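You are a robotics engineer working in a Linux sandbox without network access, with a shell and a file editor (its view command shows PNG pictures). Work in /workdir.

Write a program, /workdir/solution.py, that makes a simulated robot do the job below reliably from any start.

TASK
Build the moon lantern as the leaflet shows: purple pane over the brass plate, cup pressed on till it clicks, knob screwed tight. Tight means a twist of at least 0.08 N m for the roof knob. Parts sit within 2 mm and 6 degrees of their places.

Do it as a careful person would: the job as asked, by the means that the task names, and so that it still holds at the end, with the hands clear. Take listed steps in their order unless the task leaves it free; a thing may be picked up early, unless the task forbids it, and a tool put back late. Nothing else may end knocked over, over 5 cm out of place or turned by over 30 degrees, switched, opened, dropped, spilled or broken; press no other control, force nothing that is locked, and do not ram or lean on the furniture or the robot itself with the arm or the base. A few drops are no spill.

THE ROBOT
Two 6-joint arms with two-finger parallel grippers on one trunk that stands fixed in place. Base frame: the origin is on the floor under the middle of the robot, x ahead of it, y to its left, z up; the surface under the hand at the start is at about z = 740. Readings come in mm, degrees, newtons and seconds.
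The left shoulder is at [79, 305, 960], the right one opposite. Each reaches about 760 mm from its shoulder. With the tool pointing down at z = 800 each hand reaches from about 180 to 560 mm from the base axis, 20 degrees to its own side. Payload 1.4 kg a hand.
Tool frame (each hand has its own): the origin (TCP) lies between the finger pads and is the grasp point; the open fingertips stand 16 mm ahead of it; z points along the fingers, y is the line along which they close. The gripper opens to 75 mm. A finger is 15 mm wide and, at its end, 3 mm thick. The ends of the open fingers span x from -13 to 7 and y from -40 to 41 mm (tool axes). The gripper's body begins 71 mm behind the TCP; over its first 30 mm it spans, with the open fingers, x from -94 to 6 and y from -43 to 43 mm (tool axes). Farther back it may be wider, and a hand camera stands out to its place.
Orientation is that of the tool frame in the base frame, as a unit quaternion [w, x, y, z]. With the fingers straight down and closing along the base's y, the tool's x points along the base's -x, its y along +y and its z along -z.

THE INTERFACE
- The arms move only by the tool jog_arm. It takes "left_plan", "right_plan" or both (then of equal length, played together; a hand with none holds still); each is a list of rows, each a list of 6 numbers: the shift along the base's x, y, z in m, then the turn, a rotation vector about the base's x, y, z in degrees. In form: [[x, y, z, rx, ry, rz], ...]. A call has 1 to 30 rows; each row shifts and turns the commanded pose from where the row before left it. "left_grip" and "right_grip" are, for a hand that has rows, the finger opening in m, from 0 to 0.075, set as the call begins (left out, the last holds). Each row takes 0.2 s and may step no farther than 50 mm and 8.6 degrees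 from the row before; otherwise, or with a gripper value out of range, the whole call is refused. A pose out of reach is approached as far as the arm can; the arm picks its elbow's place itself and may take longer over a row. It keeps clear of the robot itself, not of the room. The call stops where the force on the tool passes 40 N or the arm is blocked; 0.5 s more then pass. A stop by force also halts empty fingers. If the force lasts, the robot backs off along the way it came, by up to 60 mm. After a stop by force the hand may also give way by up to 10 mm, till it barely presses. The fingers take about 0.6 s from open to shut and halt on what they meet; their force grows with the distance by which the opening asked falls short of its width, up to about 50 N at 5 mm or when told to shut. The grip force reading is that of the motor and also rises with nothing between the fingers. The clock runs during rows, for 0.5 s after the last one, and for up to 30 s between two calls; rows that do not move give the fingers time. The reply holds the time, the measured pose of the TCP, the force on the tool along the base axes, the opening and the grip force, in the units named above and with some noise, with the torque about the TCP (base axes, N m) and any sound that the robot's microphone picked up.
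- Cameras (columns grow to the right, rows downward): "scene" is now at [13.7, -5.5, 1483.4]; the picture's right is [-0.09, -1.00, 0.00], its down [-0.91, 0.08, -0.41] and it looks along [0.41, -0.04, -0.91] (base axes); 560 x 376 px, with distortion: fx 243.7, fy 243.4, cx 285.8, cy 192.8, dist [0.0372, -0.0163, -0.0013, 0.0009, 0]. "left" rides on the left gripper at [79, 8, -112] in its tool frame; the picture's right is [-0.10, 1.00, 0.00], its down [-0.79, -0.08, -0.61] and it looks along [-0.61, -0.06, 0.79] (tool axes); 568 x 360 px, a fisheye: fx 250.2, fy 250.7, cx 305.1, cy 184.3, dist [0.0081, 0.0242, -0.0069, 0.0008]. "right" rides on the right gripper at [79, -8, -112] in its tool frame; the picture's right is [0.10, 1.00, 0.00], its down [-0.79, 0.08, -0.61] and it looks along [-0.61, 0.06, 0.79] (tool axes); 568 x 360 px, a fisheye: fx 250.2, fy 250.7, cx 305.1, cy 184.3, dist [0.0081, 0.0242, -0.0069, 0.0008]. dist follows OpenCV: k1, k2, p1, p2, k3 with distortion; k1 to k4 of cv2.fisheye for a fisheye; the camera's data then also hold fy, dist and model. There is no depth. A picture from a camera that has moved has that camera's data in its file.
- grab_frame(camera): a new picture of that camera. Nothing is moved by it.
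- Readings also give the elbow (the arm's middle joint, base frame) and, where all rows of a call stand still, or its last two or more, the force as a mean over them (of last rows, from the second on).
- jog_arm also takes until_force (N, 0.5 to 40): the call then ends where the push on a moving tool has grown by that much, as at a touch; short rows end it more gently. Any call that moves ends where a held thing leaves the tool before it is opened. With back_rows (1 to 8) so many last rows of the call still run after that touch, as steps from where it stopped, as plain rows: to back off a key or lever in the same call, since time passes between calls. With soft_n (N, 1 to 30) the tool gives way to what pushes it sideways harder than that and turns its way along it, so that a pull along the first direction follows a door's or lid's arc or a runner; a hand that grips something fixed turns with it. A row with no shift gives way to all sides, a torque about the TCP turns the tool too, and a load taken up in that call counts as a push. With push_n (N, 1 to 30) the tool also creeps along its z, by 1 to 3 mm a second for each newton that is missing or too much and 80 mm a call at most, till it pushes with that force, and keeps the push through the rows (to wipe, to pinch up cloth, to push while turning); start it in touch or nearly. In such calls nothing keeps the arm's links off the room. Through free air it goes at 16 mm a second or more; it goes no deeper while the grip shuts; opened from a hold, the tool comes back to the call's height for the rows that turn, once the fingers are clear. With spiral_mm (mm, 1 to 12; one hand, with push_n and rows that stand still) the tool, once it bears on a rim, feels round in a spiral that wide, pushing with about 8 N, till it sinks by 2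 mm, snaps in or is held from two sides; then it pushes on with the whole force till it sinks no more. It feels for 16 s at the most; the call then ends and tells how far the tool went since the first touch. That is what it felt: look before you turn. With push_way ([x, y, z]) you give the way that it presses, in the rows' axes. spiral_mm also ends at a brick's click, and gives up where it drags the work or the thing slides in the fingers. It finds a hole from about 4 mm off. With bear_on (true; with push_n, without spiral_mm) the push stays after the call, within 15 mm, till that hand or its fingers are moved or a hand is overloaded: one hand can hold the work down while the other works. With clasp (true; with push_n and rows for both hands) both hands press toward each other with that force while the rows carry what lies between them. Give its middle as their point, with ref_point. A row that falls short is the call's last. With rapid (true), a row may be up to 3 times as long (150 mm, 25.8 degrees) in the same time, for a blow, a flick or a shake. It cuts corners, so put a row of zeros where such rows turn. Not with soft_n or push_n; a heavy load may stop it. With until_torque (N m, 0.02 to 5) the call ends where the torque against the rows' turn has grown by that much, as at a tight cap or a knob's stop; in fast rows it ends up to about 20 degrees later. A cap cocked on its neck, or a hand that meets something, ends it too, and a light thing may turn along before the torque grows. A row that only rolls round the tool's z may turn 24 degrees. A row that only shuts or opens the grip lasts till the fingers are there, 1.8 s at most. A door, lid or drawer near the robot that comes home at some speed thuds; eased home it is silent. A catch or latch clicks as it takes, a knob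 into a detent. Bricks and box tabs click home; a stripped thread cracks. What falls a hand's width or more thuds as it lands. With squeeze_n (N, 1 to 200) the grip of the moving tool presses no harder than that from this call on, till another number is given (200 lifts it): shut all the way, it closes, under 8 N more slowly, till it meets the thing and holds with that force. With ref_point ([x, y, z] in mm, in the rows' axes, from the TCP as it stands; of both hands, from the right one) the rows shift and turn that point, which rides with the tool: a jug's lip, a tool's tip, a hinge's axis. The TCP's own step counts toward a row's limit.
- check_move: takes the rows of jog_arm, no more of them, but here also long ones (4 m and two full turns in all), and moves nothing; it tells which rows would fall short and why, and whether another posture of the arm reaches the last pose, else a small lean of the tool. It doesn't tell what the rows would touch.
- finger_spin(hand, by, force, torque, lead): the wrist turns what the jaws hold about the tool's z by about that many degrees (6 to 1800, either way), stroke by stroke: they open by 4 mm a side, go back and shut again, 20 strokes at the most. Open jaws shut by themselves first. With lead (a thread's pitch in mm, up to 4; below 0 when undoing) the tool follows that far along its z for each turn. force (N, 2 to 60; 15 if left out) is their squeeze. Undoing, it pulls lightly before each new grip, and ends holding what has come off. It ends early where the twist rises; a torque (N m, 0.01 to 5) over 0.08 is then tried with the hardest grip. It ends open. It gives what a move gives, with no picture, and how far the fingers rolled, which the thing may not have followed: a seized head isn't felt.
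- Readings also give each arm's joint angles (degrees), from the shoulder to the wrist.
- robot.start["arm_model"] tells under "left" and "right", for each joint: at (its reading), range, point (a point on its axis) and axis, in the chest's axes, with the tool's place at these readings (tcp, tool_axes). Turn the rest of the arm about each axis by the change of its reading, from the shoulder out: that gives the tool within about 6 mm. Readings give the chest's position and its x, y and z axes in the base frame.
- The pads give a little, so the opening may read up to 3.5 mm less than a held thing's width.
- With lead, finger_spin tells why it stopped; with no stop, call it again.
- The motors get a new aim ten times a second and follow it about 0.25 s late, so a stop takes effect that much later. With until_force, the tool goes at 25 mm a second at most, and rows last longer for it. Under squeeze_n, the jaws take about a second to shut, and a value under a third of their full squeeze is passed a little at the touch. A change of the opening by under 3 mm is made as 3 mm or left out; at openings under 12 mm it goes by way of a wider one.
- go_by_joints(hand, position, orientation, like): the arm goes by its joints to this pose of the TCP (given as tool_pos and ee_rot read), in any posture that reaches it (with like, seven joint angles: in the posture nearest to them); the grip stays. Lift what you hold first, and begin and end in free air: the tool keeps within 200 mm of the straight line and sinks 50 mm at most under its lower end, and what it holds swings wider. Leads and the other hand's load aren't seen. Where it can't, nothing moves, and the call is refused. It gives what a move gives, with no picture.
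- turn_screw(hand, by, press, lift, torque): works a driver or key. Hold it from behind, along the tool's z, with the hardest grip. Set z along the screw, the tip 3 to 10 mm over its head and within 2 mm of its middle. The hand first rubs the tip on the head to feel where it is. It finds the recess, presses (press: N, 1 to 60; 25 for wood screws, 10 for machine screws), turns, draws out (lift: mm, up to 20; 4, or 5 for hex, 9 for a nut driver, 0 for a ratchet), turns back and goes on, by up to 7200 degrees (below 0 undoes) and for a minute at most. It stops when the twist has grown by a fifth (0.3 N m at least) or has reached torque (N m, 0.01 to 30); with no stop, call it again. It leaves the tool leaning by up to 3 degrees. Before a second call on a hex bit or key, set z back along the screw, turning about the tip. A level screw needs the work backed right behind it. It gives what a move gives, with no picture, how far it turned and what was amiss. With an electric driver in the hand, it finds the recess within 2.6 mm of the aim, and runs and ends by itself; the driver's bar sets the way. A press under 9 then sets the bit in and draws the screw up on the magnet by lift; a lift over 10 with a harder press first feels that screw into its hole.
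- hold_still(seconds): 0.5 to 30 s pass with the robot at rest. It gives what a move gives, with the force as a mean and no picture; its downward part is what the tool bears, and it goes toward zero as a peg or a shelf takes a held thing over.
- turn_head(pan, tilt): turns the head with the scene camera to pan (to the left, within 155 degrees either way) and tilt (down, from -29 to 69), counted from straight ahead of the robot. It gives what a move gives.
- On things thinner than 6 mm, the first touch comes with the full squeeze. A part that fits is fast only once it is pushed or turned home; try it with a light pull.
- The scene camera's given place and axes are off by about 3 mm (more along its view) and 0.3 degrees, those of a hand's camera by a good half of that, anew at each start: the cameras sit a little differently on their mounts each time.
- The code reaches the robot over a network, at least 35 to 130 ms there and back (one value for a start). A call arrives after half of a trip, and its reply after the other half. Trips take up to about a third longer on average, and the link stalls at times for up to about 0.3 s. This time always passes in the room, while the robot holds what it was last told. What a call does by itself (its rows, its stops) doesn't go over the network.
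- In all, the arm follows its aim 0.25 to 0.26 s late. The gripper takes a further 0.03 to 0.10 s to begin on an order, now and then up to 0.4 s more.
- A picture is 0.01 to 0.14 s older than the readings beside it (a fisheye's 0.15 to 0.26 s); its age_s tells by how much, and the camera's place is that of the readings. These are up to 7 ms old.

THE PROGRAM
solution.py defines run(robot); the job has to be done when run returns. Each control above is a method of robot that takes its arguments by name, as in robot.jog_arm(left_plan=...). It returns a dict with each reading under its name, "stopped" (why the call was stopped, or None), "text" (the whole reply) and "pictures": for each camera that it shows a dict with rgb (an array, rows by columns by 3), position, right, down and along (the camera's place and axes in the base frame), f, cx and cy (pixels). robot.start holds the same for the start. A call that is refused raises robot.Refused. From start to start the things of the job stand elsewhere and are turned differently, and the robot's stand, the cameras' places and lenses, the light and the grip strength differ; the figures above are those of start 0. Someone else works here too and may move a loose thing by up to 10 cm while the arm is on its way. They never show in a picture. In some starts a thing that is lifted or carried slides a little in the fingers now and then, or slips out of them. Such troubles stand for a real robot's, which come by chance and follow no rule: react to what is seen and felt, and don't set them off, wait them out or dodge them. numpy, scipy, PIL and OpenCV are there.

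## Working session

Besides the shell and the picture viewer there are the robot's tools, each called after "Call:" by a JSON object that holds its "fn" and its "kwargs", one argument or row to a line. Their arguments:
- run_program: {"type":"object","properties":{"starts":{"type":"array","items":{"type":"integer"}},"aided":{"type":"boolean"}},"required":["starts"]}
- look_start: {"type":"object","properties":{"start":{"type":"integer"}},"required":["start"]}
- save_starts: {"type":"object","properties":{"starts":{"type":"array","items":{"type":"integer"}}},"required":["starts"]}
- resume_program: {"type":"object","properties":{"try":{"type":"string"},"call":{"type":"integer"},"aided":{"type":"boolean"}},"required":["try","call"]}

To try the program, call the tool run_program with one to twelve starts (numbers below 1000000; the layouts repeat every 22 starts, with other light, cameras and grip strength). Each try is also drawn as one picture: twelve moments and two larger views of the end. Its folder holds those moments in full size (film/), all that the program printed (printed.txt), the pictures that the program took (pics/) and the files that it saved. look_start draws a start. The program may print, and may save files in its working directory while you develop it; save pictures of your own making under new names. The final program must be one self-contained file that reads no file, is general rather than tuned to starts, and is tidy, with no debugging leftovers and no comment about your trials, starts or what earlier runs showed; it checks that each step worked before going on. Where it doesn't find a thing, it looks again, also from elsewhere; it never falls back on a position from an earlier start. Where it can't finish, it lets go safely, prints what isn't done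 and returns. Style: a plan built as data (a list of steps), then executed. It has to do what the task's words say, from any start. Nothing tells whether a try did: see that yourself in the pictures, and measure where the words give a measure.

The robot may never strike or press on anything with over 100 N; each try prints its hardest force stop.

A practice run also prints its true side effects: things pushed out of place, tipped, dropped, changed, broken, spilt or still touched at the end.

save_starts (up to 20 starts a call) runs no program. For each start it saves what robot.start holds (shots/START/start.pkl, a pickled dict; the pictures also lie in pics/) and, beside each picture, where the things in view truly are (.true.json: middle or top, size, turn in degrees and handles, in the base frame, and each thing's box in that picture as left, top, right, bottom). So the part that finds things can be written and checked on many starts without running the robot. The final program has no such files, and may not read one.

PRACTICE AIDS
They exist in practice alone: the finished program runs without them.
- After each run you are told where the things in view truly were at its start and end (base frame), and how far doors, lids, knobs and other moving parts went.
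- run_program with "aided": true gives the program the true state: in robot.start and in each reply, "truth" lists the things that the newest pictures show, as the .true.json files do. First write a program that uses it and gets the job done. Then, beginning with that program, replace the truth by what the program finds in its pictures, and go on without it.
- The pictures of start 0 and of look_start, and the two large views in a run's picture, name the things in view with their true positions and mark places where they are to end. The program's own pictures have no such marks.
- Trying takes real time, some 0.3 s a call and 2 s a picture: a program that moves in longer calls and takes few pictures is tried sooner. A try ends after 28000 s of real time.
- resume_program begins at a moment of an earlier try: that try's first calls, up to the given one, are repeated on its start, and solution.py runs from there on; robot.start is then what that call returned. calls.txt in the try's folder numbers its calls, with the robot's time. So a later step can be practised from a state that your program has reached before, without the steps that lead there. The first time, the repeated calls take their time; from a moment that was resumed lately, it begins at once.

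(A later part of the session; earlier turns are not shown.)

Call:
{"fn": "run_program", "kwargs": {
  "starts": [22,23,24,25,26,27,28,29,30,31,32],
  "aided": true
}}

```text
start 22: the program ran to its end; ended at 34 s after 20 calls; force stops 0; side effects: none; picture: runs/007_start22/film.png
truly, at the start (base frame, mm): lantern base middle [391.0, -50.0, 754.0], turned 65.0 degrees; battery candle middle [309.0, 343.0, 771.0], turned -12.0 degrees; grooved post middle [444.0, 329.0, 809.0], turned -91.0 degrees; grooved post middle [444.0, 269.0, 809.0], turned -1.0 degrees; grooved post middle [443.0, 209.0, 809.0], turned -91.0 degrees; grooved post middle [442.0, 149.0, 809.0], turned -1.0 degrees; lantern pane middle [384.0, -394.0, 797.0], turned -105.0 degrees; lantern pane middle [276.0, -365.0, 797.0], turned -105.0 degrees; lantern pane middle [438.0, -409.0, 797.0], turned -105.0 degrees; lantern pane middle [330.0, -380.0, 797.0], turned -105.0 degrees; lantern crown middle [277.0, 168.0, 746.0], turned -95.0 degrees; lantern roof middle [402.0, -220.0, 773.0], turned -86.0 degrees; candle cup middle [250.0, -261.0, 750.0], turned 2.0 degrees; roof knob middle [428.0, 72.0, 754.0], turned 83.0 degrees; pane holder middle [359.0, -388.0, 752.0], turned -105.0 degrees; post holder middle [443.0, 239.0, 750.0], turned -91.0 degrees
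truly, at the end (base frame, mm): lantern base middle [391.0, -50.0, 754.0], turned 65.0 degrees; battery candle middle [309.0, 343.0, 771.0], turned -12.0 degrees; grooved post middle [444.0, 329.0, 809.0], turned -91.0 degrees; grooved post middle [444.0, 269.0, 809.0], turned -1.0 degrees; grooved post middle [443.0, 209.0, 809.0], turned -91.0 degrees; grooved post middle [442.0, 149.0, 809.0], turned -1.0 degrees; lantern pane middle [384.0, -394.0, 797.0], turned -105.0 degrees; lantern pane middle [276.0, -365.0, 797.0], turned -105.0 degrees; lantern pane middle [438.0, -409.0, 797.0], turned -105.0 degrees; lantern pane middle [330.0, -380.0, 797.0], turned -105.0 degrees; lantern crown middle [277.0, 168.0, 746.0], turned -95.0 degrees; lantern roof middle [402.0, -220.0, 773.0], turned -86.0 degrees; candle cup middle [250.0, -261.0, 750.0], turned 2.0 degrees; roof knob middle [428.0, 72.0, 754.0], turned 83.0 degrees; pane holder middle [359.0, -388.0, 752.0], turned -105.0 degrees
2 left 3.0 q-qc [-0.5 -1.2  1.9 -1.5 -0.4  0.6] [130.0, 558.2, 996.7] [-2.9, -7.5, -4.8] None []
3 right 6.0 q-qc [ 0.3 -0.7  0.9 -0.8 -0.1  0.8] [132.4, -559.1, 999.3] [-2.2, 6.3, -4.3] None []
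6 left 10.7 q-qc [ 0.3 -1.1 -0.3  0.7 -0.5  0.5] [377.6, 332.9, 987.2] [-0.8, 0.5, 2.0] None []
8 left 12.6 q-qc [ 0.4 -1.2  1.7  0.5  0.4  0.5] [470.4, 302.4, 929.3] [-7.4, 1.3, -1.7] None []
10 left 15.3 q-qc [ 0.1 -1.8  2.  -1.2 -0.5 -1. ] [437.9, 82.7, 933.7] [-8.4, 4.8, -3.3] None []
12 left 17.8 q-qc [-0.3  1.3 -1.2 -0.9  0.6  0.7] [389.6, 327.7, 978.6] [6.3, 0.7, 3.4] None []
13 left 20.8 q-qc [-0.6  1.3  0.9 -1.2  0.4  0.4] [134.4, 561.3, 990.3] [-0.1, 0.2, -3.7] None []
14 right 24.1 q-qc [-0.3 -1.1  0.3  1.3  0.4  0.3] [372.6, -331.7, 984.9] [-4.8, 0.8, -1.1] None []
16 right 26.0 q-qc [-0.6 -1.2  1.2  1.1 -0.4 -0.9] [470.2, -303.5, 931.6] [-5.8, -1.0, -1.5] None []
18 right 28.7 q-qc [-0.1 -1.8  2.  -1.3  0.7  0.8] [439.0, -83.8, 934.0] [-7.0, -4.6, -2.4] None []
20 right 31.4 q-qc [ 0.1  1.  -0.7 -0.8 -0.8 -0.8] [387.0, -328.4, 978.4] [5.5, -0.3, 1.6] None []
21 right 34.5 q-qc [ 0.4  0.9 -0.6 -1.  -0.6 -0.6] [135.3, -565.9, 997.7] [1.8, -6.7, 2.6] None []
/workdir/runs/007_start22 True 2 1798271095.1872985

start 23: the program ran to its end; ended at 34 s after 20 calls; force stops 0; side effects: none; picture: runs/007_start23/film.png
truly, at the start (base frame, mm): lantern base middle [458.0, -39.0, 754.0], turned -173.0 degrees; battery candle middle [303.0, 327.0, 771.0], turned 126.0 degrees; grooved post middle [459.0, 320.0, 809.0], turned -67.0 degrees; grooved post middle [482.0, 264.0, 809.0], turned 23.0 degrees; grooved post middle [506.0, 209.0, 809.0], turned -67.0 degrees; grooved post middle [529.0, 154.0, 809.0], turned 23.0 degrees; lantern pane middle [407.0, -357.0, 797.0], turned -100.0 degrees; lantern pane middle [296.0, -337.0, 797.0], turned -100.0 degrees; lantern pane middle [462.0, -367.0, 797.0], turned -100.0 degrees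; lantern pane middle [352.0, -347.0, 797.0], turned -100.0 degrees; lantern crown middle [332.0, 173.0, 746.0], turned -97.0 degrees; lantern roof middle [395.0, -195.0, 773.0], turned 83.0 degrees; candle cup middle [318.0, -54.0, 750.0], turned 15.0 degrees; roof knob middle [400.0, 403.0, 754.0], turned -4.0 degrees; pane holder middle [381.0, -353.0, 752.0], turned -100.0 degrees; post holder middle [494.0, 237.0, 750.0], turned -67.0 degrees
truly, at the end (base frame, mm): lantern base middle [458.0, -39.0, 754.0], turned -173.0 degrees; battery candle middle [303.0, 327.0, 771.0], turned 126.0 degrees; grooved post middle [459.0, 320.0, 809.0], turned -67.0 degrees; grooved post middle [482.0, 264.0, 809.0], turned 23.0 degrees; grooved post middle [506.0, 209.0, 809.0], turned -67.0 degrees; grooved post middle [529.0, 154.0, 809.0], turned 23.0 degrees; lantern pane middle [407.0, -357.0, 797.0], turned -100.0 degrees; lantern pane middle [296.0, -337.0, 797.0], turned -100.0 degrees; lantern pane middle [462.0, -367.0, 797.0], turned -100.0 degrees; lantern pane middle [352.0, -347.0, 797.0], turned -100.0 degrees; lantern crown middle [332.0, 173.0, 746.0], turned -97.0 degrees; lantern roof middle [395.0, -195.0, 773.0], turned 83.0 degrees; candle cup middle [318.0, -54.0, 750.0], turned 15.0 degrees; roof knob middle [400.0, 403.0, 754.0], turned -4.0 degrees; pane holder middle [381.0, -353.0, 752.0], turned -100.0 degrees
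2 left 3.0 q-qc [-0.1 -1.1  1.3 -0.9 -0.3  1.4] [128.1, 558.4, 999.5] [-1.7, -6.3, -4.3] None []
3 right 6.2 q-qc [ 0.3  1.3  1.3 -0.9  0.4  1.1] [131.0, -558.9, 988.8] [-0.5, 0.8, -4.7] None []
6 left 10.8 q-qc [ 0.3 -0.9 -0.4  1.3 -0.4  0.4] [376.0, 332.5, 987.3] [-0.5, -0.2, 1.6] None []
8 left 12.6 q-qc [ 0.3 -1.1  1.   1.2  0.4  0.8] [470.9, 301.5, 931.5] [-8.2, 1.4, -2.3] None []
10 left 15.4 q-qc [-0.3 -1.2  1.1 -1.1 -1.  -1.1] [439.7, 80.2, 934.0] [-8.6, 5.5, -2.9] None []
12 left 17.9 q-qc [-0.1  1.4 -1.4 -0.4  0.5  1. ] [388.2, 329.4, 978.8] [8.0, 0.6, 2.8] None []
13 left 20.9 q-qc [-0.1  1.5  0.4 -0.8  0.6  0.8] [132.6, 562.0, 991.4] [-0.6, 0.0, -3.8] None []
14 right 24.3 q-qc [-0.1  1.4 -0.9  0.6  0.2 -0.3] [381.2, -331.4, 976.7] [8.0, -0.4, 2.5] None []
16 right 26.1 q-qc [-0.3 -0.8  0.9  1.1 -0.6 -0.7] [471.7, -300.9, 931.0] [-7.3, -0.7, -3.4] None []
18 right 28.8 q-qc [-0.  -0.9  0.4 -0.2  0.6  1.1] [439.9, -80.9, 934.3] [-8.7, -4.2, -1.8] None []
20 right 31.3 q-qc [ 0.1  1.2 -0.8 -1.1 -0.7 -0.9] [388.4, -328.6, 976.7] [6.5, -1.0, 2.3] None []
21 right 34.3 q-qc [ 0.3  0.3  1.6 -0.9 -0.6  0.3] [132.5, -556.6, 992.4] [-0.1, 1.7, -3.8] None []
/workdir/runs/007_start23 True 2 1798271067.9573898

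start 24: the program ran to its end; ended at 35 s after 20 calls; force stops 0; side effects: none; picture: runs/007_start24/film.png
truly, at the start (base frame, mm): lantern base middle [347.0, -39.0, 754.0], turned 171.0 degrees; battery candle middle [272.0, 364.0, 771.0], turned 82.0 degrees; grooved post middle [358.0, 305.0, 809.0], turned -90.0 degrees; grooved post middle [358.0, 245.0, 809.0], turned 0.0 degrees; grooved post middle [358.0, 185.0, 809.0], turned -90.0 degrees; grooved post middle [358.0, 125.0, 809.0], turned 0.0 degrees; lantern pane middle [420.0, -378.0, 797.0], turned -88.0 degrees; lantern pane middle [308.0, -382.0, 797.0], turned -88.0 degrees; lantern pane middle [476.0, -376.0, 797.0], turned -88.0 degrees; lantern pane middle [364.0, -380.0, 797.0], turned -88.0 degrees; lantern crown middle [223.0, 154.0, 746.0], turned -111.0 degrees; lantern roof middle [246.0, -227.0, 773.0], turned -32.0 degrees; candle cup middle [423.0, -218.0, 750.0], turned -39.0 degrees; roof knob middle [341.0, 389.0, 754.0], turned -4.0 degrees; pane holder middle [394.0, -379.0, 752.0], turned -88.0 degrees; post holder middle [358.0, 215.0, 750.0], turned -90.0 degrees
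truly, at the end (base frame, mm): lantern base middle [347.0, -39.0, 754.0], turned 171.0 degrees; battery candle middle [272.0, 364.0, 771.0], turned 82.0 degrees; grooved post middle [358.0, 305.0, 809.0], turned -90.0 degrees; grooved post middle [358.0, 245.0, 809.0], turned 0.0 degrees; grooved post middle [358.0, 185.0, 809.0], turned -90.0 degrees; grooved post middle [358.0, 125.0, 809.0], turned 0.0 degrees; lantern pane middle [420.0, -378.0, 797.0], turned -88.0 degrees; lantern pane middle [308.0, -382.0, 797.0], turned -88.0 degrees; lantern pane middle [476.0, -376.0, 797.0], turned -88.0 degrees; lantern pane middle [364.0, -380.0, 797.0], turned -88.0 degrees; lantern crown middle [223.0, 154.0, 746.0], turned -111.0 degrees; lantern roof middle [246.0, -227.0, 773.0], turned -32.0 degrees; candle cup middle [423.0, -218.0, 750.0], turned -39.0 degrees; roof knob middle [341.0, 389.0, 754.0], turned -4.0 degrees; pane holder middle [394.0, -379.0, 752.0], turned -88.0 degrees
2 left 3.0 q-qc [-0.3 -0.9  1.3 -1.  -0.5  0.8] [129.0, 558.8, 998.6] [-1.6, -5.5, -4.1] None []
3 right 6.1 q-qc [ 0.3 -0.9  1.2 -0.8  0.2  0.8] [130.9, -557.9, 999.1] [-2.0, 6.6, -3.8] None []
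6 left 10.8 q-qc [ 0.1 -0.3 -1.3  0.8 -0.4  0.7] [381.8, 332.2, 987.5] [-0.4, 0.2, 2.3] None []
8 left 12.7 q-qc [ 0.3 -0.4  0.5  1.3  0.4  0.5] [472.3, 301.5, 929.2] [-7.4, 1.3, -2.8] None []
10 left 15.5 q-qc [-0.  -0.7  0.4 -0.5 -0.4 -0.8] [441.2, 80.5, 933.8] [-7.7, 3.0, -2.9] None []
12 left 18.2 q-qc [-0.   1.4 -0.7 -1.3  0.8  0.8] [389.4, 329.2, 976.1] [6.1, 0.4, 1.3] None []
13 left 21.3 q-qc [-0.5  0.3  2.  -1.   0.4 -0.6] [133.2, 555.6, 990.6] [-1.4, -0.2, -4.3] None []
14 right 24.7 q-qc [ 0.2 -0.9 -0.6  1.1  0.3  0.6] [377.7, -329.0, 988.1] [-0.4, 0.2, 2.7] None []
16 right 26.7 q-qc [-0.1 -1.   0.9  1.3 -0.5 -0.4] [471.0, -299.9, 931.3] [-7.7, -1.1, -2.5] None []
18 right 29.4 q-qc [ 0.3 -1.3  1.3 -0.7  0.7  0.9] [437.8, -80.2, 933.8] [-7.8, -5.4, -2.9] None []
20 right 32.0 q-qc [ 0.3  1.3 -0.7 -1.2 -0.5 -0.7] [389.0, -327.9, 976.4] [6.4, -1.2, 2.3] None []
21 right 35.0 q-qc [-0.1  1.1  0.8 -0.9 -0.5 -0.9] [130.7, -561.3, 991.4] [0.6, -0.3, -3.1] None []
/workdir/runs/007_start24 True 2 1798271094.0321257

start 25: the program ran to its end; ended at 36 s after 20 calls; force stops 0; side effects: none; picture: runs/007_start25/film.png
truly, at the start (base frame, mm): lantern base middle [540.0, 86.0, 754.0], turned 179.0 degrees; battery candle middle [567.0, 241.0, 771.0], turned -177.0 degrees; grooved post middle [467.0, 409.0, 809.0], turned -91.0 degrees; grooved post middle [465.0, 349.0, 809.0], turned -1.0 degrees; grooved post middle [464.0, 289.0, 809.0], turned -91.0 degrees; grooved post middle [463.0, 229.0, 809.0], turned -1.0 degrees; lantern pane middle [431.0, -274.0, 797.0], turned -88.0 degrees; lantern pane middle [319.0, -277.0, 797.0], turned -88.0 degrees; lantern pane middle [487.0, -272.0, 797.0], turned -88.0 degrees;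 lantern pane middle [375.0, -275.0, 797.0], turned -88.0 degrees; lantern crown middle [350.0, 185.0, 746.0], turned -94.0 degrees; lantern roof middle [481.0, -99.0, 773.0], turned 78.0 degrees; candle cup middle [319.0, 13.0, 750.0], turned 9.0 degrees; roof knob middle [306.0, 418.0, 754.0], turned -100.0 degrees; post holder middle [465.0, 319.0, 750.0], turned -91.0 degrees; pane holder middle [405.0, -274.0, 752.0], turned -88.0 degrees
truly, at the end (base frame, mm): lantern base middle [540.0, 86.0, 754.0], turned 179.0 degrees; battery candle middle [567.0, 241.0, 771.0], turned -177.0 degrees; grooved post middle [467.0, 409.0, 809.0], turned -91.0 degrees; grooved post middle [465.0, 349.0, 809.0], turned -1.0 degrees; grooved post middle [464.0, 289.0, 809.0], turned -91.0 degrees; grooved post middle [463.0, 229.0, 809.0], turned -1.0 degrees; lantern pane middle [431.0, -274.0, 797.0], turned -88.0 degrees; lantern pane middle [319.0, -277.0, 797.0], turned -88.0 degrees; lantern pane middle [487.0, -272.0, 797.0], turned -88.0 degrees; lantern pane middle [375.0, -275.0, 797.0], turned -88.0 degrees; lantern crown middle [350.0, 185.0, 746.0], turned -94.0 degrees; lantern roof middle [481.0, -99.0, 773.0], turned 78.0 degrees; candle cup middle [319.0, 13.0, 750.0], turned 9.0 degrees; roof knob middle [306.0, 418.0, 754.0], turned -100.0 degrees
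2 left 3.0 q-qc [-0.4 -0.9  1.1 -0.8 -0.5  1.4] [129.1, 559.1, 999.5] [-1.2, -6.6, -3.4] None []
3 right 7.0 q-qc [-0.   1.3 -0.8  0.6  0.8  1. ] [128.8, -562.1, 997.8] [1.8, -6.3, 1.5] None []
6 left 11.8 q-qc [ 0.1  0.3 -0.6  0.8  0.   0.8] [378.7, 330.7, 980.9] [4.9, 0.4, 2.5] None []
8 left 13.7 q-qc [ 0.6 -0.8  0.6  1.4  0.7  0.8] [471.8, 302.7, 931.7] [-8.3, 1.2, -1.8] None []
10 left 16.4 q-qc [ 0.  -1.5  1.2 -0.6 -0.5 -1.1] [438.5, 81.8, 935.3] [-7.5, 4.5, -2.7] None []
12 left 18.9 q-qc [-0.   1.1 -0.6 -1.4  0.6  1. ] [388.5, 329.9, 976.8] [6.6, 0.8, 2.1] None []
13 left 21.9 q-qc [-0.5 -0.1  0.9 -1.1  0.2 -1. ] [133.7, 559.9, 996.1] [-0.5, -4.4, -3.5] None []
14 right 25.5 q-qc [-0.5 -0.5 -1.3  1.4  0.4  0.5] [378.8, -333.3, 988.3] [0.4, -0.1, 2.4] None []
16 right 27.4 q-qc [-0.6 -1.1  1.2  1.  -0.4 -0.8] [470.6, -303.6, 930.6] [-7.1, -1.0, -1.3] None []
18 right 30.1 q-qc [-0.2 -1.4  0.9 -0.3  0.6  0.5] [439.4, -84.2, 935.7] [-6.9, -4.4, -1.9] None []
20 right 32.6 q-qc [ 0.   1.3 -1.  -1.1 -0.9 -0.9] [389.1, -328.7, 977.4] [6.2, -1.2, 1.4] None []
21 right 35.6 q-qc [ 0.2  1.2  0.1 -0.9 -0.6 -0.6] [132.9, -563.6, 993.8] [0.6, -3.2, -0.6] None []
/workdir/runs/007_start25 True 2 1798271098.660956

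start 26: the program ran to its end; ended at 34 s after 20 calls; force stops 0; side effects: none; picture: runs/007_start26/film.png
truly, at the start (base frame, mm): lantern base middle [438.0, -22.0, 754.0], turned 171.0 degrees; battery candle middle [456.0, 436.0, 771.0], turned -174.0 degrees; grooved post middle [561.0, 261.0, 809.0], turned -90.0 degrees; grooved post middle [561.0, 201.0, 809.0], turned 0.0 degrees; grooved post middle [561.0, 141.0, 809.0], turned -90.0 degrees; grooved post middle [561.0, 81.0, 809.0], turned 0.0 degrees; lantern pane middle [528.0, -384.0, 797.0], turned -65.0 degrees; lantern pane middle [427.0, -431.0, 797.0], turned -65.0 degrees; lantern pane middle [579.0, -361.0, 797.0], turned -65.0 degrees; lantern pane middle [478.0, -408.0, 797.0], turned -65.0 degrees; lantern crown middle [399.0, 214.0, 746.0], turned -172.0 degrees; lantern roof middle [357.0, -221.0, 773.0], turned 101.0 degrees; candle cup middle [558.0, -97.0, 750.0], turned -15.0 degrees; roof knob middle [395.0, 367.0, 754.0], turned -95.0 degrees; pane holder middle [505.0, -395.0, 752.0], turned -65.0 degrees; post holder middle [561.0, 171.0, 750.0], turned -90.0 degrees
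truly, at the end (base frame, mm): lantern base middle [438.0, -22.0, 754.0], turned 171.0 degrees; battery candle middle [456.0, 436.0, 771.0], turned -174.0 degrees; grooved post middle [561.0, 261.0, 809.0], turned -90.0 degrees; grooved post middle [561.0, 201.0, 809.0], turned 0.0 degrees; grooved post middle [561.0, 141.0, 809.0], turned -90.0 degrees; grooved post middle [561.0, 81.0, 809.0], turned 0.0 degrees; lantern pane middle [528.0, -384.0, 797.0], turned -65.0 degrees; lantern pane middle [427.0, -431.0, 797.0], turned -65.0 degrees; lantern pane middle [579.0, -361.0, 797.0], turned -65.0 degrees; lantern pane middle [478.0, -408.0, 797.0], turned -65.0 degrees; lantern crown middle [399.0, 214.0, 746.0], turned -172.0 degrees; lantern roof middle [357.0, -221.0, 773.0], turned 101.0 degrees; candle cup middle [558.0, -97.0, 750.0], turned -15.0 degrees; roof knob middle [395.0, 367.0, 754.0], turned -95.0 degrees
2 left 3.0 q-qc [-0.3 -0.7  0.8 -0.4 -0.7  1.1] [127.5, 558.6, 1000.4] [-2.7, -6.2, -2.5] None []
3 right 6.2 q-qc [ 0.1  0.3  1.  -1.1  0.5  1.2] [129.8, -560.5, 994.2] [-1.1, 5.7, -4.6] None []
6 left 10.7 q-qc [-0.4 -1.   1.1  0.9 -0.4 -1. ] [371.0, 327.5, 980.6] [-8.0, -0.9, -4.3] None []
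8 left 12.6 q-qc [ 0.4 -1.1  1.3  1.   0.4  0.7] [470.3, 302.3, 930.2] [-8.6, 0.9, -2.6] None []
10 left 15.2 q-qc [ 0.1 -1.5  1.3 -0.4 -0.2 -1. ] [437.3, 82.5, 935.2] [-8.3, 3.9, -2.3] None []
12 left 17.7 q-qc [-0.1  1.8 -1.2 -1.2  0.5  1.1] [390.8, 329.6, 975.5] [7.8, 1.5, 2.6] None []
13 left 20.6 q-qc [-0.3  1.8 -0.8 -1.   0.4  0.7] [134.0, 567.9, 994.7] [1.2, 6.9, 2.3] None []
14 right 24.0 q-qc [-0.1 -0.6  0.1  0.7  0.2  0.1] [376.3, -330.7, 982.8] [-3.3, -0.5, 0.6] None []
16 right 25.9 q-qc [-0.3 -0.8  1.6  0.7 -0.6 -0.8] [469.9, -300.9, 927.2] [-8.0, -0.8, -2.5] None []
18 right 28.5 q-qc [-0.3 -1.4  1.5 -0.6  0.2  0.8] [438.0, -83.5, 933.7] [-8.6, -4.9, -3.2] None []
20 right 30.9 q-qc [-0.1  1.4 -0.8 -1.5 -0.6 -1. ] [390.0, -330.9, 976.2] [6.7, -1.2, 3.3] None []
21 right 33.9 q-qc [ 0.4  1.2  0.1 -1.3 -0.2 -0. ] [133.5, -565.1, 993.8] [1.4, -6.0, 1.1] None []
/workdir/runs/007_start26 True 2 1798271094.487562

start 27: the program ran to its end; ended at 35 s after 20 calls; force stops 0; side effects: none; picture: runs/007_start27/film.png
truly, at the start (base frame, mm): lantern base middle [534.0, 98.0, 754.0], turned 167.0 degrees; battery candle middle [340.0, 394.0, 771.0], turned 120.0 degrees; grooved post middle [614.0, 472.0, 809.0], turned -91.0 degrees; grooved post middle [613.0, 412.0, 809.0], turned -1.0 degrees; grooved post middle [612.0, 352.0, 809.0], turned -91.0 degrees; grooved post middle [611.0, 292.0, 809.0], turned -1.0 degrees; lantern pane middle [537.0, -253.0, 797.0], turned -89.0 degrees; lantern pane middle [425.0, -254.0, 797.0], turned -89.0 degrees; lantern pane middle [593.0, -252.0, 797.0], turned -89.0 degrees; lantern pane middle [481.0, -253.0, 797.0], turned -89.0 degrees; lantern crown middle [427.0, 264.0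, 746.0], turned -80.0 degrees; lantern roof middle [482.0, -105.0, 773.0], turned -93.0 degrees; candle cup middle [381.0, 74.0, 750.0], turned -76.0 degrees; roof knob middle [497.0, 563.0, 754.0], turned -29.0 degrees; pane holder middle [511.0, -253.0, 752.0], turned -89.0 degrees; post holder middle [613.0, 382.0, 750.0], turned -91.0 degrees
truly, at the end (base frame, mm): lantern base middle [534.0, 98.0, 754.0], turned 167.0 degrees; battery candle middle [340.0, 394.0, 771.0], turned 120.0 degrees; grooved post middle [614.0, 472.0, 809.0], turned -91.0 degrees; grooved post middle [613.0, 412.0, 809.0], turned -1.0 degrees; grooved post middle [612.0, 352.0, 809.0], turned -91.0 degrees; grooved post middle [611.0, 292.0, 809.0], turned -1.0 degrees; lantern pane middle [537.0, -253.0, 797.0], turned -89.0 degrees; lantern pane middle [425.0, -254.0, 797.0], turned -89.0 degrees; lantern pane middle [593.0, -252.0, 797.0], turned -89.0 degrees; lantern pane middle [481.0, -253.0, 797.0], turned -89.0 degrees; lantern crown middle [427.0, 264.0, 746.0], turned -80.0 degrees; lantern roof middle [482.0, -105.0, 773.0], turned -93.0 degrees; candle cup middle [381.0, 74.0, 750.0], turned -76.0 degrees; roof knob middle [497.0, 563.0, 754.0], turned -29.0 degrees
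2 left 3.0 q-qc [-0.2 -1.1  1.7 -1.1 -0.7  1.5] [127.0, 558.1, 998.5] [-1.5, -6.6, -3.4] None []
3 right 7.0 q-qc [ 0.7  1.1 -0.9 -0.9  0.4  1.4] [134.7, -567.0, 997.8] [2.2, -6.5, 1.9] None []
6 left 11.5 q-qc [-0.  -0.4 -0.5  0.9 -0.4  0.5] [378.0, 331.3, 984.3] [-2.4, 0.1, -0.4] None []
8 left 13.4 q-qc [ 0.2 -0.8  1.1  0.7  0.4  0.5] [472.1, 300.8, 929.8] [-6.9, 1.0, -2.3] None []
10 left 16.1 q-qc [-0.1 -0.8  0.9 -0.8 -0.7 -0.8] [439.5, 80.5, 932.3] [-7.1, 4.1, -2.3] None []
12 left 18.5 q-qc [ 0.1  1.5 -1.1 -0.9  0.7  1. ] [388.9, 329.9, 976.8] [6.6, 2.0, 2.4] None []
13 left 21.5 q-qc [-0.4  1.3  1.2 -0.8  0.5  0.5] [132.6, 558.6, 989.8] [-0.7, 1.1, -3.7] None []
14 right 24.8 q-qc [-0.4 -0.8 -0.1  1.2  0.4  0.5] [374.6, -332.0, 984.6] [-2.5, 1.2, 0.1] None []
16 right 26.8 q-qc [-0.9 -1.1  1.5  1.1 -0.5 -1. ] [468.8, -305.7, 929.4] [-8.8, -0.5, -2.2] None []
18 right 29.4 q-qc [-0.  -1.4  1.5 -1.   0.4  0.8] [438.5, -81.7, 933.5] [-8.4, -4.0, -2.7] None []
20 right 31.9 q-qc [ 0.1  1.5 -1.5 -0.8 -0.6 -0.8] [390.4, -329.4, 978.3] [7.0, -0.3, 1.2] None []
21 right 34.8 q-qc [ 0.1  1.5 -0.8 -1.1 -0.6 -0.7] [133.5, -568.1, 995.6] [1.4, -6.9, 2.9] None []
/workdir/runs/007_start27 True 2 1798271120.830425

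start 28: the program ran to its end; ended at 35 s after 20 calls; force stops 0; side effects: none; picture: runs/007_start28/film.png
truly, at the start (base frame, mm): lantern base middle [486.0, 122.0, 754.0], turned 61.0 degrees; battery candle middle [359.0, 499.0, 771.0], turned 10.0 degrees; grooved post middle [550.0, 503.0, 809.0], turned -87.0 degrees; grooved post middle [553.0, 443.0, 809.0], turned 3.0 degrees; grooved post middle [556.0, 383.0, 809.0], turned -87.0 degrees; grooved post middle [560.0, 323.0, 809.0], turned 3.0 degrees; lantern pane middle [466.0, -198.0, 797.0], turned -70.0 degrees; lantern pane middle [361.0, -236.0, 797.0], turned -70.0 degrees; lantern pane middle [519.0, -179.0, 797.0], turned -70.0 degrees; lantern pane middle [413.0, -217.0, 797.0], turned -70.0 degrees; lantern crown middle [372.0, 373.0, 746.0], turned 24.0 degrees; lantern roof middle [312.0, 149.0, 773.0], turned -164.0 degrees; candle cup middle [316.0, -36.0, 750.0], turned 4.0 degrees; roof knob middle [332.0, 588.0, 754.0], turned 5.0 degrees; pane holder middle [442.0, -207.0, 752.0], turned -70.0 degrees; post holder middle [555.0, 413.0, 750.0], turned -87.0 degrees
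truly, at the end (base frame, mm): lantern base middle [486.0, 122.0, 754.0], turned 61.0 degrees; battery candle middle [359.0, 499.0, 771.0], turned 10.0 degrees; grooved post middle [550.0, 503.0, 809.0], turned -87.0 degrees; grooved post middle [553.0, 443.0, 809.0], turned 3.0 degrees; grooved post middle [556.0, 383.0, 809.0], turned -87.0 degrees; grooved post middle [560.0, 323.0, 809.0], turned 3.0 degrees; lantern pane middle [466.0, -198.0, 797.0], turned -70.0 degrees; lantern pane middle [361.0, -236.0, 797.0], turned -70.0 degrees; lantern pane middle [519.0, -179.0, 797.0], turned -70.0 degrees; lantern pane middle [413.0, -217.0, 797.0], turned -70.0 degrees; lantern crown middle [372.0, 373.0, 746.0], turned 24.0 degrees; lantern roof middle [312.0, 149.0, 773.0], turned -164.0 degrees; candle cup middle [316.0, -36.0, 750.0], turned 4.0 degrees; roof knob middle [332.0, 588.0, 754.0], turned 5.0 degrees
2 left 3.0 q-qc [-0.3 -0.9 -0.3  0.7 -0.7  1.5] [127.9, 558.5, 1005.9] [-0.1, -1.3, 1.9] None []
3 right 6.9 q-qc [ 0.2  1.1 -1.1 -0.7  0.9  1. ] [131.2, -567.6, 998.3] [2.9, -5.6, 3.6] None []
6 left 11.5 q-qc [ 0.2 -0.8 -0.5  0.9 -0.2  0.8] [377.5, 332.1, 986.4] [0.4, 0.1, 3.0] None []
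8 left 13.3 q-qc [ 0.3 -0.7  0.8  0.9  0.6  0.5] [472.8, 301.2, 930.0] [-8.8, 1.1, -2.4] None []
10 left 15.9 q-qc [ 0.1 -1.1  1.  -0.6 -0.5 -0.8] [440.0, 82.3, 933.8] [-7.6, 4.3, -2.8] None []
12 left 18.4 q-qc [-0.2  0.9 -0.2 -1.7  0.7  0.8] [388.1, 328.1, 975.7] [5.8, 0.0, 2.6] None []
13 left 21.4 q-qc [-0.   0.8  1.7 -1.3  0.5  0.1] [131.4, 558.9, 989.6] [0.3, -1.2, -4.6] None []
14 right 24.8 q-qc [ 0.1  0.  -0.4  1.   0.4  0.5] [377.4, -329.9, 981.8] [3.9, 1.1, 2.1] None []
16 right 26.6 q-qc [-0.3 -1.   1.2  1.  -0.3 -0.6] [470.5, -301.5, 930.2] [-6.6, -1.2, -1.3] None []
18 right 29.2 q-qc [ 0.1 -1.4  1.5 -1.   0.7  0.8] [438.7, -81.5, 933.0] [-9.9, -3.8, -3.6] None []
20 right 31.6 q-qc [ 0.2  1.1 -1.  -1.  -0.6 -0.8] [388.6, -328.4, 978.1] [6.5, 0.3, 2.7] None []
21 right 34.5 q-qc [ 0.3  1.   0.6 -0.8 -0.6 -0.6] [132.9, -560.9, 992.5] [-0.6, -1.5, -2.5] None []
/workdir/runs/007_start28 True 2 1798271067.1784673

start 29: the program ran to its end; ended at 35 s after 20 calls; force stops 0; side effects: none; picture: runs/007_start29/film.png
truly, at the start (base frame, mm): lantern base middle [504.0, 79.0, 754.0], turned 93.0 degrees; battery candle middle [587.0, 227.0, 771.0], turned 26.0 degrees; grooved post middle [491.0, 389.0, 809.0], turned -101.0 degrees; grooved post middle [479.0, 330.0, 809.0], turned -11.0 degrees; grooved post middle [468.0, 271.0, 809.0], turned -101.0 degrees; grooved post middle [456.0, 212.0, 809.0], turned -11.0 degrees; lantern pane middle [602.0, -302.0, 797.0], turned -98.0 degrees; lantern pane middle [491.0, -287.0, 797.0], turned -98.0 degrees; lantern pane middle [658.0, -309.0, 797.0], turned -98.0 degrees; lantern pane middle [547.0, -295.0, 797.0], turned -98.0 degrees; lantern crown middle [521.0, 573.0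, 746.0], turned 42.0 degrees; lantern roof middle [477.0, -140.0, 773.0], turned -79.0 degrees; candle cup middle [637.0, -81.0, 750.0], turned -22.0 degrees; roof knob middle [654.0, 359.0, 754.0], turned 40.0 degrees; post holder middle [473.0, 300.0, 750.0], turned -101.0 degrees; pane holder middle [576.0, -299.0, 752.0], turned -98.0 degrees
truly, at the end (base frame, mm): lantern base middle [504.0, 79.0, 754.0], turned 93.0 degrees; battery candle middle [587.0, 227.0, 771.0], turned 26.0 degrees; grooved post middle [491.0, 389.0, 809.0], turned -101.0 degrees; grooved post middle [479.0, 330.0, 809.0], turned -11.0 degrees; grooved post middle [468.0, 271.0, 809.0], turned -101.0 degrees; grooved post middle [456.0, 212.0, 809.0], turned -11.0 degrees; lantern pane middle [602.0, -302.0, 797.0], turned -98.0 degrees; lantern pane middle [491.0, -287.0, 797.0], turned -98.0 degrees; lantern pane middle [658.0, -309.0, 797.0], turned -98.0 degrees; lantern pane middle [547.0, -295.0, 797.0], turned -98.0 degrees; lantern crown middle [521.0, 573.0, 746.0], turned 42.0 degrees; lantern roof middle [477.0, -140.0, 773.0], turned -79.0 degrees; candle cup middle [637.0, -81.0, 750.0], turned -22.0 degrees; roof knob middle [654.0, 359.0, 754.0], turned 40.0 degrees
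2 left 3.0 q-qc [-0.4 -0.8  1.4 -0.9 -0.8  1.1] [128.1, 558.8, 997.9] [-1.5, -5.6, -5.3] None []
3 right 6.0 q-qc [ 0.5 -1.4  1.1  0.2  0.6 -1.2] [127.4, -554.2, 1001.9] [-1.2, 5.1, -1.3] None []
6 left 10.7 q-qc [-0.3 -1.  -0.1  0.4 -0.8  0.1] [377.8, 330.8, 986.3] [0.1, 0.7, 1.8] None []
8 left 12.6 q-qc [ 0.6 -1.4  2.3  0.5  0.1  0.9] [467.4, 304.5, 928.4] [-9.3, 1.4, -1.8] None []
10 left 15.3 q-qc [ 0.2 -1.   1.  -0.8 -0.8 -0.7] [440.5, 83.3, 932.9] [-9.6, 4.6, -2.5] None []
12 left 18.0 q-qc [-0.7  1.1 -0.7 -1.2  0.6  0. ] [388.6, 325.4, 977.6] [7.1, 0.9, 1.4] None []
13 left 21.1 q-qc [-0.1  1.   0.9 -0.9  0.6 -0.4] [132.1, 560.4, 991.6] [0.6, -2.1, -4.7] None []
14 right 24.5 q-qc [ 0.3 -0.9  0.5  0.5  0.6  0.9] [375.1, -328.5, 982.7] [-4.3, 0.4, -0.9] None []
16 right 26.4 q-qc [-0.2 -0.5  0.2  1.2 -0.2 -0.6] [474.0, -301.5, 931.9] [-6.6, -1.1, -1.9] None []
18 right 29.1 q-qc [ 0.  -1.3  1.  -0.3  0.6  0.9] [438.1, -81.5, 934.9] [-8.7, -4.6, -3.9] None []
20 right 31.6 q-qc [-0.   1.  -1.2 -0.3 -0.7 -1. ] [386.4, -329.3, 980.3] [7.0, -1.0, 2.2] None []
21 right 34.8 q-qc [ 0.4  1.8 -0.9 -1.1 -0.5 -0.4] [134.9, -568.1, 994.3] [2.5, -5.1, 2.0] None []
/workdir/runs/007_start29 True 2 1798271120.2589686

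start 30: the program ran to its end; ended at 35 s after 20 calls; force stops 0; side effects: none; picture: runs/007_start30/film.png
truly, at the start (base frame, mm): lantern base middle [526.0, 102.0, 754.0], turned 85.0 degrees; battery candle middle [393.0, 519.0, 771.0], turned 33.0 degrees; grooved post middle [553.0, 497.0, 809.0], turned -90.0 degrees; grooved post middle [553.0, 437.0, 809.0], turned 0.0 degrees; grooved post middle [553.0, 377.0, 809.0], turned -90.0 degrees; grooved post middle [553.0, 317.0, 809.0], turned 0.0 degrees; lantern pane middle [503.0, -245.0, 797.0], turned -105.0 degrees; lantern pane middle [395.0, -217.0, 797.0], turned -105.0 degrees; lantern pane middle [557.0, -259.0, 797.0], turned -105.0 degrees; lantern pane middle [449.0, -231.0, 797.0], turned -105.0 degrees; lantern crown middle [411.0, 303.0, 746.0], turned -124.0 degrees; lantern roof middle [465.0, -77.0, 773.0], turned 177.0 degrees; candle cup middle [611.0, -49.0, 750.0], turned -57.0 degrees; roof knob middle [637.0, 209.0, 754.0], turned 42.0 degrees; pane holder middle [478.0, -239.0, 752.0], turned -105.0 degrees; post holder middle [553.0, 407.0, 750.0], turned -90.0 degrees
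truly, at the end (base frame, mm): lantern base middle [526.0, 102.0, 754.0], turned 85.0 degrees; battery candle middle [393.0, 519.0, 771.0], turned 33.0 degrees; grooved post middle [553.0, 497.0, 809.0], turned -90.0 degrees; grooved post middle [553.0, 437.0, 809.0], turned 0.0 degrees; grooved post middle [553.0, 377.0, 809.0], turned -90.0 degrees; grooved post middle [553.0, 317.0, 809.0], turned 0.0 degrees; lantern pane middle [503.0, -245.0, 797.0], turned -105.0 degrees; lantern pane middle [395.0, -217.0, 797.0], turned -105.0 degrees; lantern pane middle [557.0, -259.0, 797.0], turned -105.0 degrees; lantern pane middle [449.0, -231.0, 797.0], turned -105.0 degrees; lantern crown middle [411.0, 303.0, 746.0], turned -124.0 degrees; lantern roof middle [465.0, -77.0, 773.0], turned 177.0 degrees; candle cup middle [611.0, -49.0, 750.0], turned -57.0 degrees; roof knob middle [637.0, 209.0, 754.0], turned 42.0 degrees
2 left 3.0 q-qc [-0.5 -0.3  0.2 -0.4 -0.4  1.3] [130.7, 561.3, 1000.7] [-1.9, -6.6, -5.3] None []
3 right 7.0 q-qc [ 0.2  1.7 -1.3 -0.6  0.9  1.2] [132.1, -568.5, 996.8] [0.7, -6.4, 2.5] None []
6 left 11.8 q-qc [-0.  -1.  -0.4  1.4 -0.4 -0.4] [375.3, 330.5, 986.5] [-2.1, 0.2, -0.5] None []
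8 left 13.7 q-qc [ 0.1 -0.8  1.3  0.8  0.4  0.6] [471.1, 300.1, 928.2] [-7.7, -0.4, -1.5] None []
10 left 16.4 q-qc [ 0.2 -1.9  2.4 -1.6 -0.7 -0.5] [438.4, 84.3, 932.3] [-7.7, 3.8, -2.4] None []
12 left 18.8 q-qc [-0.5  1.5 -0.9 -1.5  0.6  0.6] [391.2, 326.7, 975.5] [6.6, 0.6, 2.1] None []
13 left 21.8 q-qc [-0.2  1.6 -0.2 -1.   0.4  0.6] [133.5, 565.4, 993.0] [0.0, 2.6, -1.1] None []
14 right 25.2 q-qc [-0.2  0.3 -1.1  1.1  0.6  0.3] [379.8, -332.0, 982.9] [2.3, -0.2, 1.9] None []
16 right 27.1 q-qc [-0.1 -1.1  0.6  1.5 -0.2 -0.6] [471.7, -300.7, 933.4] [-5.0, -1.1, -1.5] None []
18 right 29.8 q-qc [-0.1 -0.7  1.  -1.   0.6  0.9] [441.2, -81.5, 931.3] [-7.8, -4.3, -2.2] None []
20 right 32.3 q-qc [ 0.3  1.3 -1.5 -0.5 -0.7 -1. ] [388.9, -328.0, 979.1] [6.4, -1.6, 2.2] None []
21 right 35.3 q-qc [ 0.4  1.5  0.4 -1.1 -0.3 -0.7] [133.5, -563.4, 991.1] [0.9, -2.4, -0.7] None []
/workdir/runs/007_start30 True 2 1798271066.6486528

start 31: the program ran to its end; ended at 35 s after 20 calls; force stops 0; side effects: none; picture: runs/007_start31/film.png
truly, at the start (base frame, mm): lantern base middle [495.0, 2.0, 754.0], turned -93.0 degrees; battery candle middle [378.0, 329.0, 771.0], turned -126.0 degrees; grooved post middle [533.0, 340.0, 809.0], turned -90.0 degrees; grooved post middle [534.0, 280.0, 809.0], turned 0.0 degrees; grooved post middle [534.0, 220.0, 809.0], turned -90.0 degrees; grooved post middle [534.0, 160.0, 809.0], turned 0.0 degrees; lantern pane middle [492.0, -357.0, 797.0], turned -108.0 degrees; lantern pane middle [385.0, -321.0, 797.0], turned -108.0 degrees; lantern pane middle [545.0, -374.0, 797.0], turned -108.0 degrees; lantern pane middle [438.0, -339.0, 797.0], turned -108.0 degrees; lantern crown middle [405.0, 180.0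, 746.0], turned -76.0 degrees; lantern roof middle [490.0, -165.0, 773.0], turned 10.0 degrees; candle cup middle [360.0, -169.0, 750.0], turned 121.0 degrees; roof knob middle [620.0, 162.0, 754.0], turned 88.0 degrees; pane holder middle [467.0, -349.0, 752.0], turned -108.0 degrees; post holder middle [534.0, 250.0, 750.0], turned -90.0 degrees
truly, at the end (base frame, mm): lantern base middle [495.0, 2.0, 754.0], turned -93.0 degrees; battery candle middle [378.0, 329.0, 771.0], turned -126.0 degrees; grooved post middle [533.0, 340.0, 809.0], turned -90.0 degrees; grooved post middle [534.0, 280.0, 809.0], turned 0.0 degrees; grooved post middle [534.0, 220.0, 809.0], turned -90.0 degrees; grooved post middle [534.0, 160.0, 809.0], turned 0.0 degrees; lantern pane middle [492.0, -357.0, 797.0], turned -108.0 degrees; lantern pane middle [385.0, -321.0, 797.0], turned -108.0 degrees; lantern pane middle [545.0, -374.0, 797.0], turned -108.0 degrees; lantern pane middle [438.0, -339.0, 797.0], turned -108.0 degrees; lantern crown middle [405.0, 180.0, 746.0], turned -76.0 degrees; lantern roof middle [490.0, -165.0, 773.0], turned 10.0 degrees; candle cup middle [360.0, -169.0, 750.0], turned 121.0 degrees; roof knob middle [620.0, 162.0, 754.0], turned 88.0 degrees
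2 left 3.0 q-qc [-0.6 -1.   1.4 -1.  -0.9  0.7] [129.2, 558.6, 998.4] [-1.3, -6.0, -3.7] None []
3 right 6.6 q-qc [ 0.3 -0.5 -1.1  0.9  0.7  1.5] [131.1, -559.7, 1007.1] [0.3, -2.2, 3.0] None []
6 left 11.2 q-qc [-0.3 -1.   0.8  0.9 -0.6  0.2] [372.7, 329.2, 982.0] [-5.9, -1.6, -2.2] None []
8 left 13.1 q-qc [ 0.2 -0.7  0.8  1.   0.3  0.8] [472.3, 301.3, 929.9] [-8.7, 0.0, -2.8] None []
10 left 15.8 q-qc [-0.1 -1.2  1.6 -0.9 -0.6 -0.8] [437.7, 81.6, 931.7] [-6.7, 3.1, -2.3] None []
12 left 18.3 q-qc [ 0.1  1.4 -1.1 -1.   0.8  1. ] [389.8, 329.6, 977.7] [7.5, 1.1, 2.3] None []
13 left 21.3 q-qc [ 0.1  0.8 -0.  -0.8  0.7  0.5] [132.3, 563.3, 995.9] [-0.3, 2.7, -1.6] None []
14 right 24.7 q-qc [-0.2 -0.6 -0.3  1.8  0.2  0.6] [373.3, -330.7, 984.8] [-5.7, 1.4, -1.1] None []
16 right 26.6 q-qc [-0.1 -1.1  0.5  1.4 -0.5 -0.6] [472.3, -299.4, 934.1] [-8.4, -0.5, -1.7] None []
18 right 29.3 q-qc [-0.1 -1.7  1.8 -1.2  0.5  0.9] [438.6, -82.4, 934.1] [-6.1, -3.7, -1.4] None []
20 right 31.8 q-qc [ 0.2  1.1 -0.8 -0.8 -0.6 -1. ] [387.8, -328.4, 977.9] [6.2, -0.7, 2.4] None []
21 right 34.8 q-qc [ 0.   1.3 -0.6 -0.6 -0.3 -0.8] [132.0, -565.4, 995.9] [1.0, -5.2, 0.8] None []
/workdir/runs/007_start31 True 2 1798271123.30149

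start 32: the program ran to its end; ended at 34 s after 20 calls; force stops 0; side effects: none; picture: runs/007_start32/film.png
truly, at the start (base frame, mm): lantern base middle [349.0, -140.0, 754.0], turned -164.0 degrees; battery candle middle [493.0, 359.0, 771.0], turned 178.0 degrees; grooved post middle [527.0, 246.0, 809.0], turned -112.0 degrees; grooved post middle [505.0, 191.0, 809.0], turned -22.0 degrees; grooved post middle [483.0, 135.0, 809.0], turned -112.0 degrees; grooved post middle [460.0, 79.0, 809.0], turned -22.0 degrees; lantern pane middle [461.0, -454.0, 797.0], turned -108.0 degrees; lantern pane middle [355.0, -419.0, 797.0], turned -108.0 degrees; lantern pane middle [515.0, -471.0, 797.0], turned -108.0 degrees; lantern pane middle [408.0, -436.0, 797.0], turned -108.0 degrees; lantern crown middle [323.0, 77.0, 746.0], turned -95.0 degrees; lantern roof middle [543.0, -221.0, 773.0], turned -13.0 degrees; candle cup middle [323.0, -306.0, 750.0], turned 56.0 degrees; roof knob middle [317.0, 284.0, 754.0], turned -6.0 degrees; pane holder middle [437.0, -446.0, 752.0], turned -108.0 degrees; post holder middle [494.0, 163.0, 750.0], turned -112.0 degrees
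truly, at the end (base frame, mm): lantern base middle [349.0, -140.0, 754.0], turned -164.0 degrees; battery candle middle [493.0, 359.0, 771.0], turned 178.0 degrees; grooved post middle [527.0, 246.0, 809.0], turned -112.0 degrees; grooved post middle [505.0, 191.0, 809.0], turned -22.0 degrees; grooved post middle [483.0, 135.0, 809.0], turned -112.0 degrees; grooved post middle [460.0, 79.0, 809.0], turned -22.0 degrees; lantern pane middle [461.0, -454.0, 797.0], turned -108.0 degrees; lantern pane middle [355.0, -419.0, 797.0], turned -108.0 degrees; lantern pane middle [515.0, -471.0, 797.0], turned -108.0 degrees; lantern pane middle [408.0, -436.0, 797.0], turned -108.0 degrees; lantern crown middle [323.0, 77.0, 746.0], turned -95.0 degrees; lantern roof middle [543.0, -221.0, 773.0], turned -13.0 degrees; candle cup middle [323.0, -306.0, 750.0], turned 56.0 degrees; roof knob middle [317.0, 284.0, 754.0], turned -6.0 degrees; pane holder middle [437.0, -446.0, 752.0], turned -108.0 degrees
2 left 3.0 q-qc [-0.1  1.3  0.4 -0.4 -0.7  0.9] [128.4, 561.8, 992.8] [-0.2, 0.3, -3.1] None []
3 right 6.0 q-qc [ 0.3 -0.9  1.3 -1.   0.8 -1.2] [128.0, -558.6, 998.5] [-2.1, 5.5, -3.6] None []
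6 left 10.5 q-qc [-0.3 -0.9  1.   1.1 -0.3 -1.5] [370.8, 327.6, 980.7] [-7.1, -1.2, -3.9] None []
8 left 12.3 q-qc [ 0.5 -1.4  0.9  1.6  0.5  0.9] [469.5, 302.8, 934.2] [-8.6, 0.4, -2.5] None []
10 left 15.0 q-qc [ 0.3 -0.8  0.6 -0.4 -0.4 -0.5] [441.2, 82.7, 934.3] [-9.4, 4.4, -2.9] None []
12 left 17.4 q-qc [-0.1  1.7 -1.5 -0.9  0.6  1.2] [390.8, 330.2, 977.7] [7.0, 0.8, 2.1] None []
13 left 20.4 q-qc [ 0.3  1.4 -1.  -0.8  0.3  1.3] [130.9, 568.3, 996.9] [2.4, 7.0, 1.9] None []
14 right 23.8 q-qc [-0.6 -1.4  1.   0.8  0.4  0. ] [371.0, -333.5, 982.7] [-5.7, 1.0, -2.7] None []
16 right 25.6 q-qc [-0.3 -0.9  0.3  1.5 -0.4 -0.6] [472.4, -301.1, 933.9] [-8.4, -0.6, -2.2] None []
18 right 28.2 q-qc [ 0.1 -1.6  2.1 -1.4  0.5  0.7] [437.8, -81.9, 932.0] [-8.0, -3.8, -3.1] None []
20 right 30.7 q-qc [-0.   2.  -1.2 -1.2 -0.7 -1.2] [390.5, -329.6, 974.2] [6.7, -1.9, 2.2] None []
21 right 33.6 q-qc [ 0.5  0.6  0.  -1.1 -0.5 -0.5] [134.7, -563.8, 996.6] [1.9, -6.2, 2.5] None []
/workdir/runs/007_start32 True 2 1798271070.7030103
```

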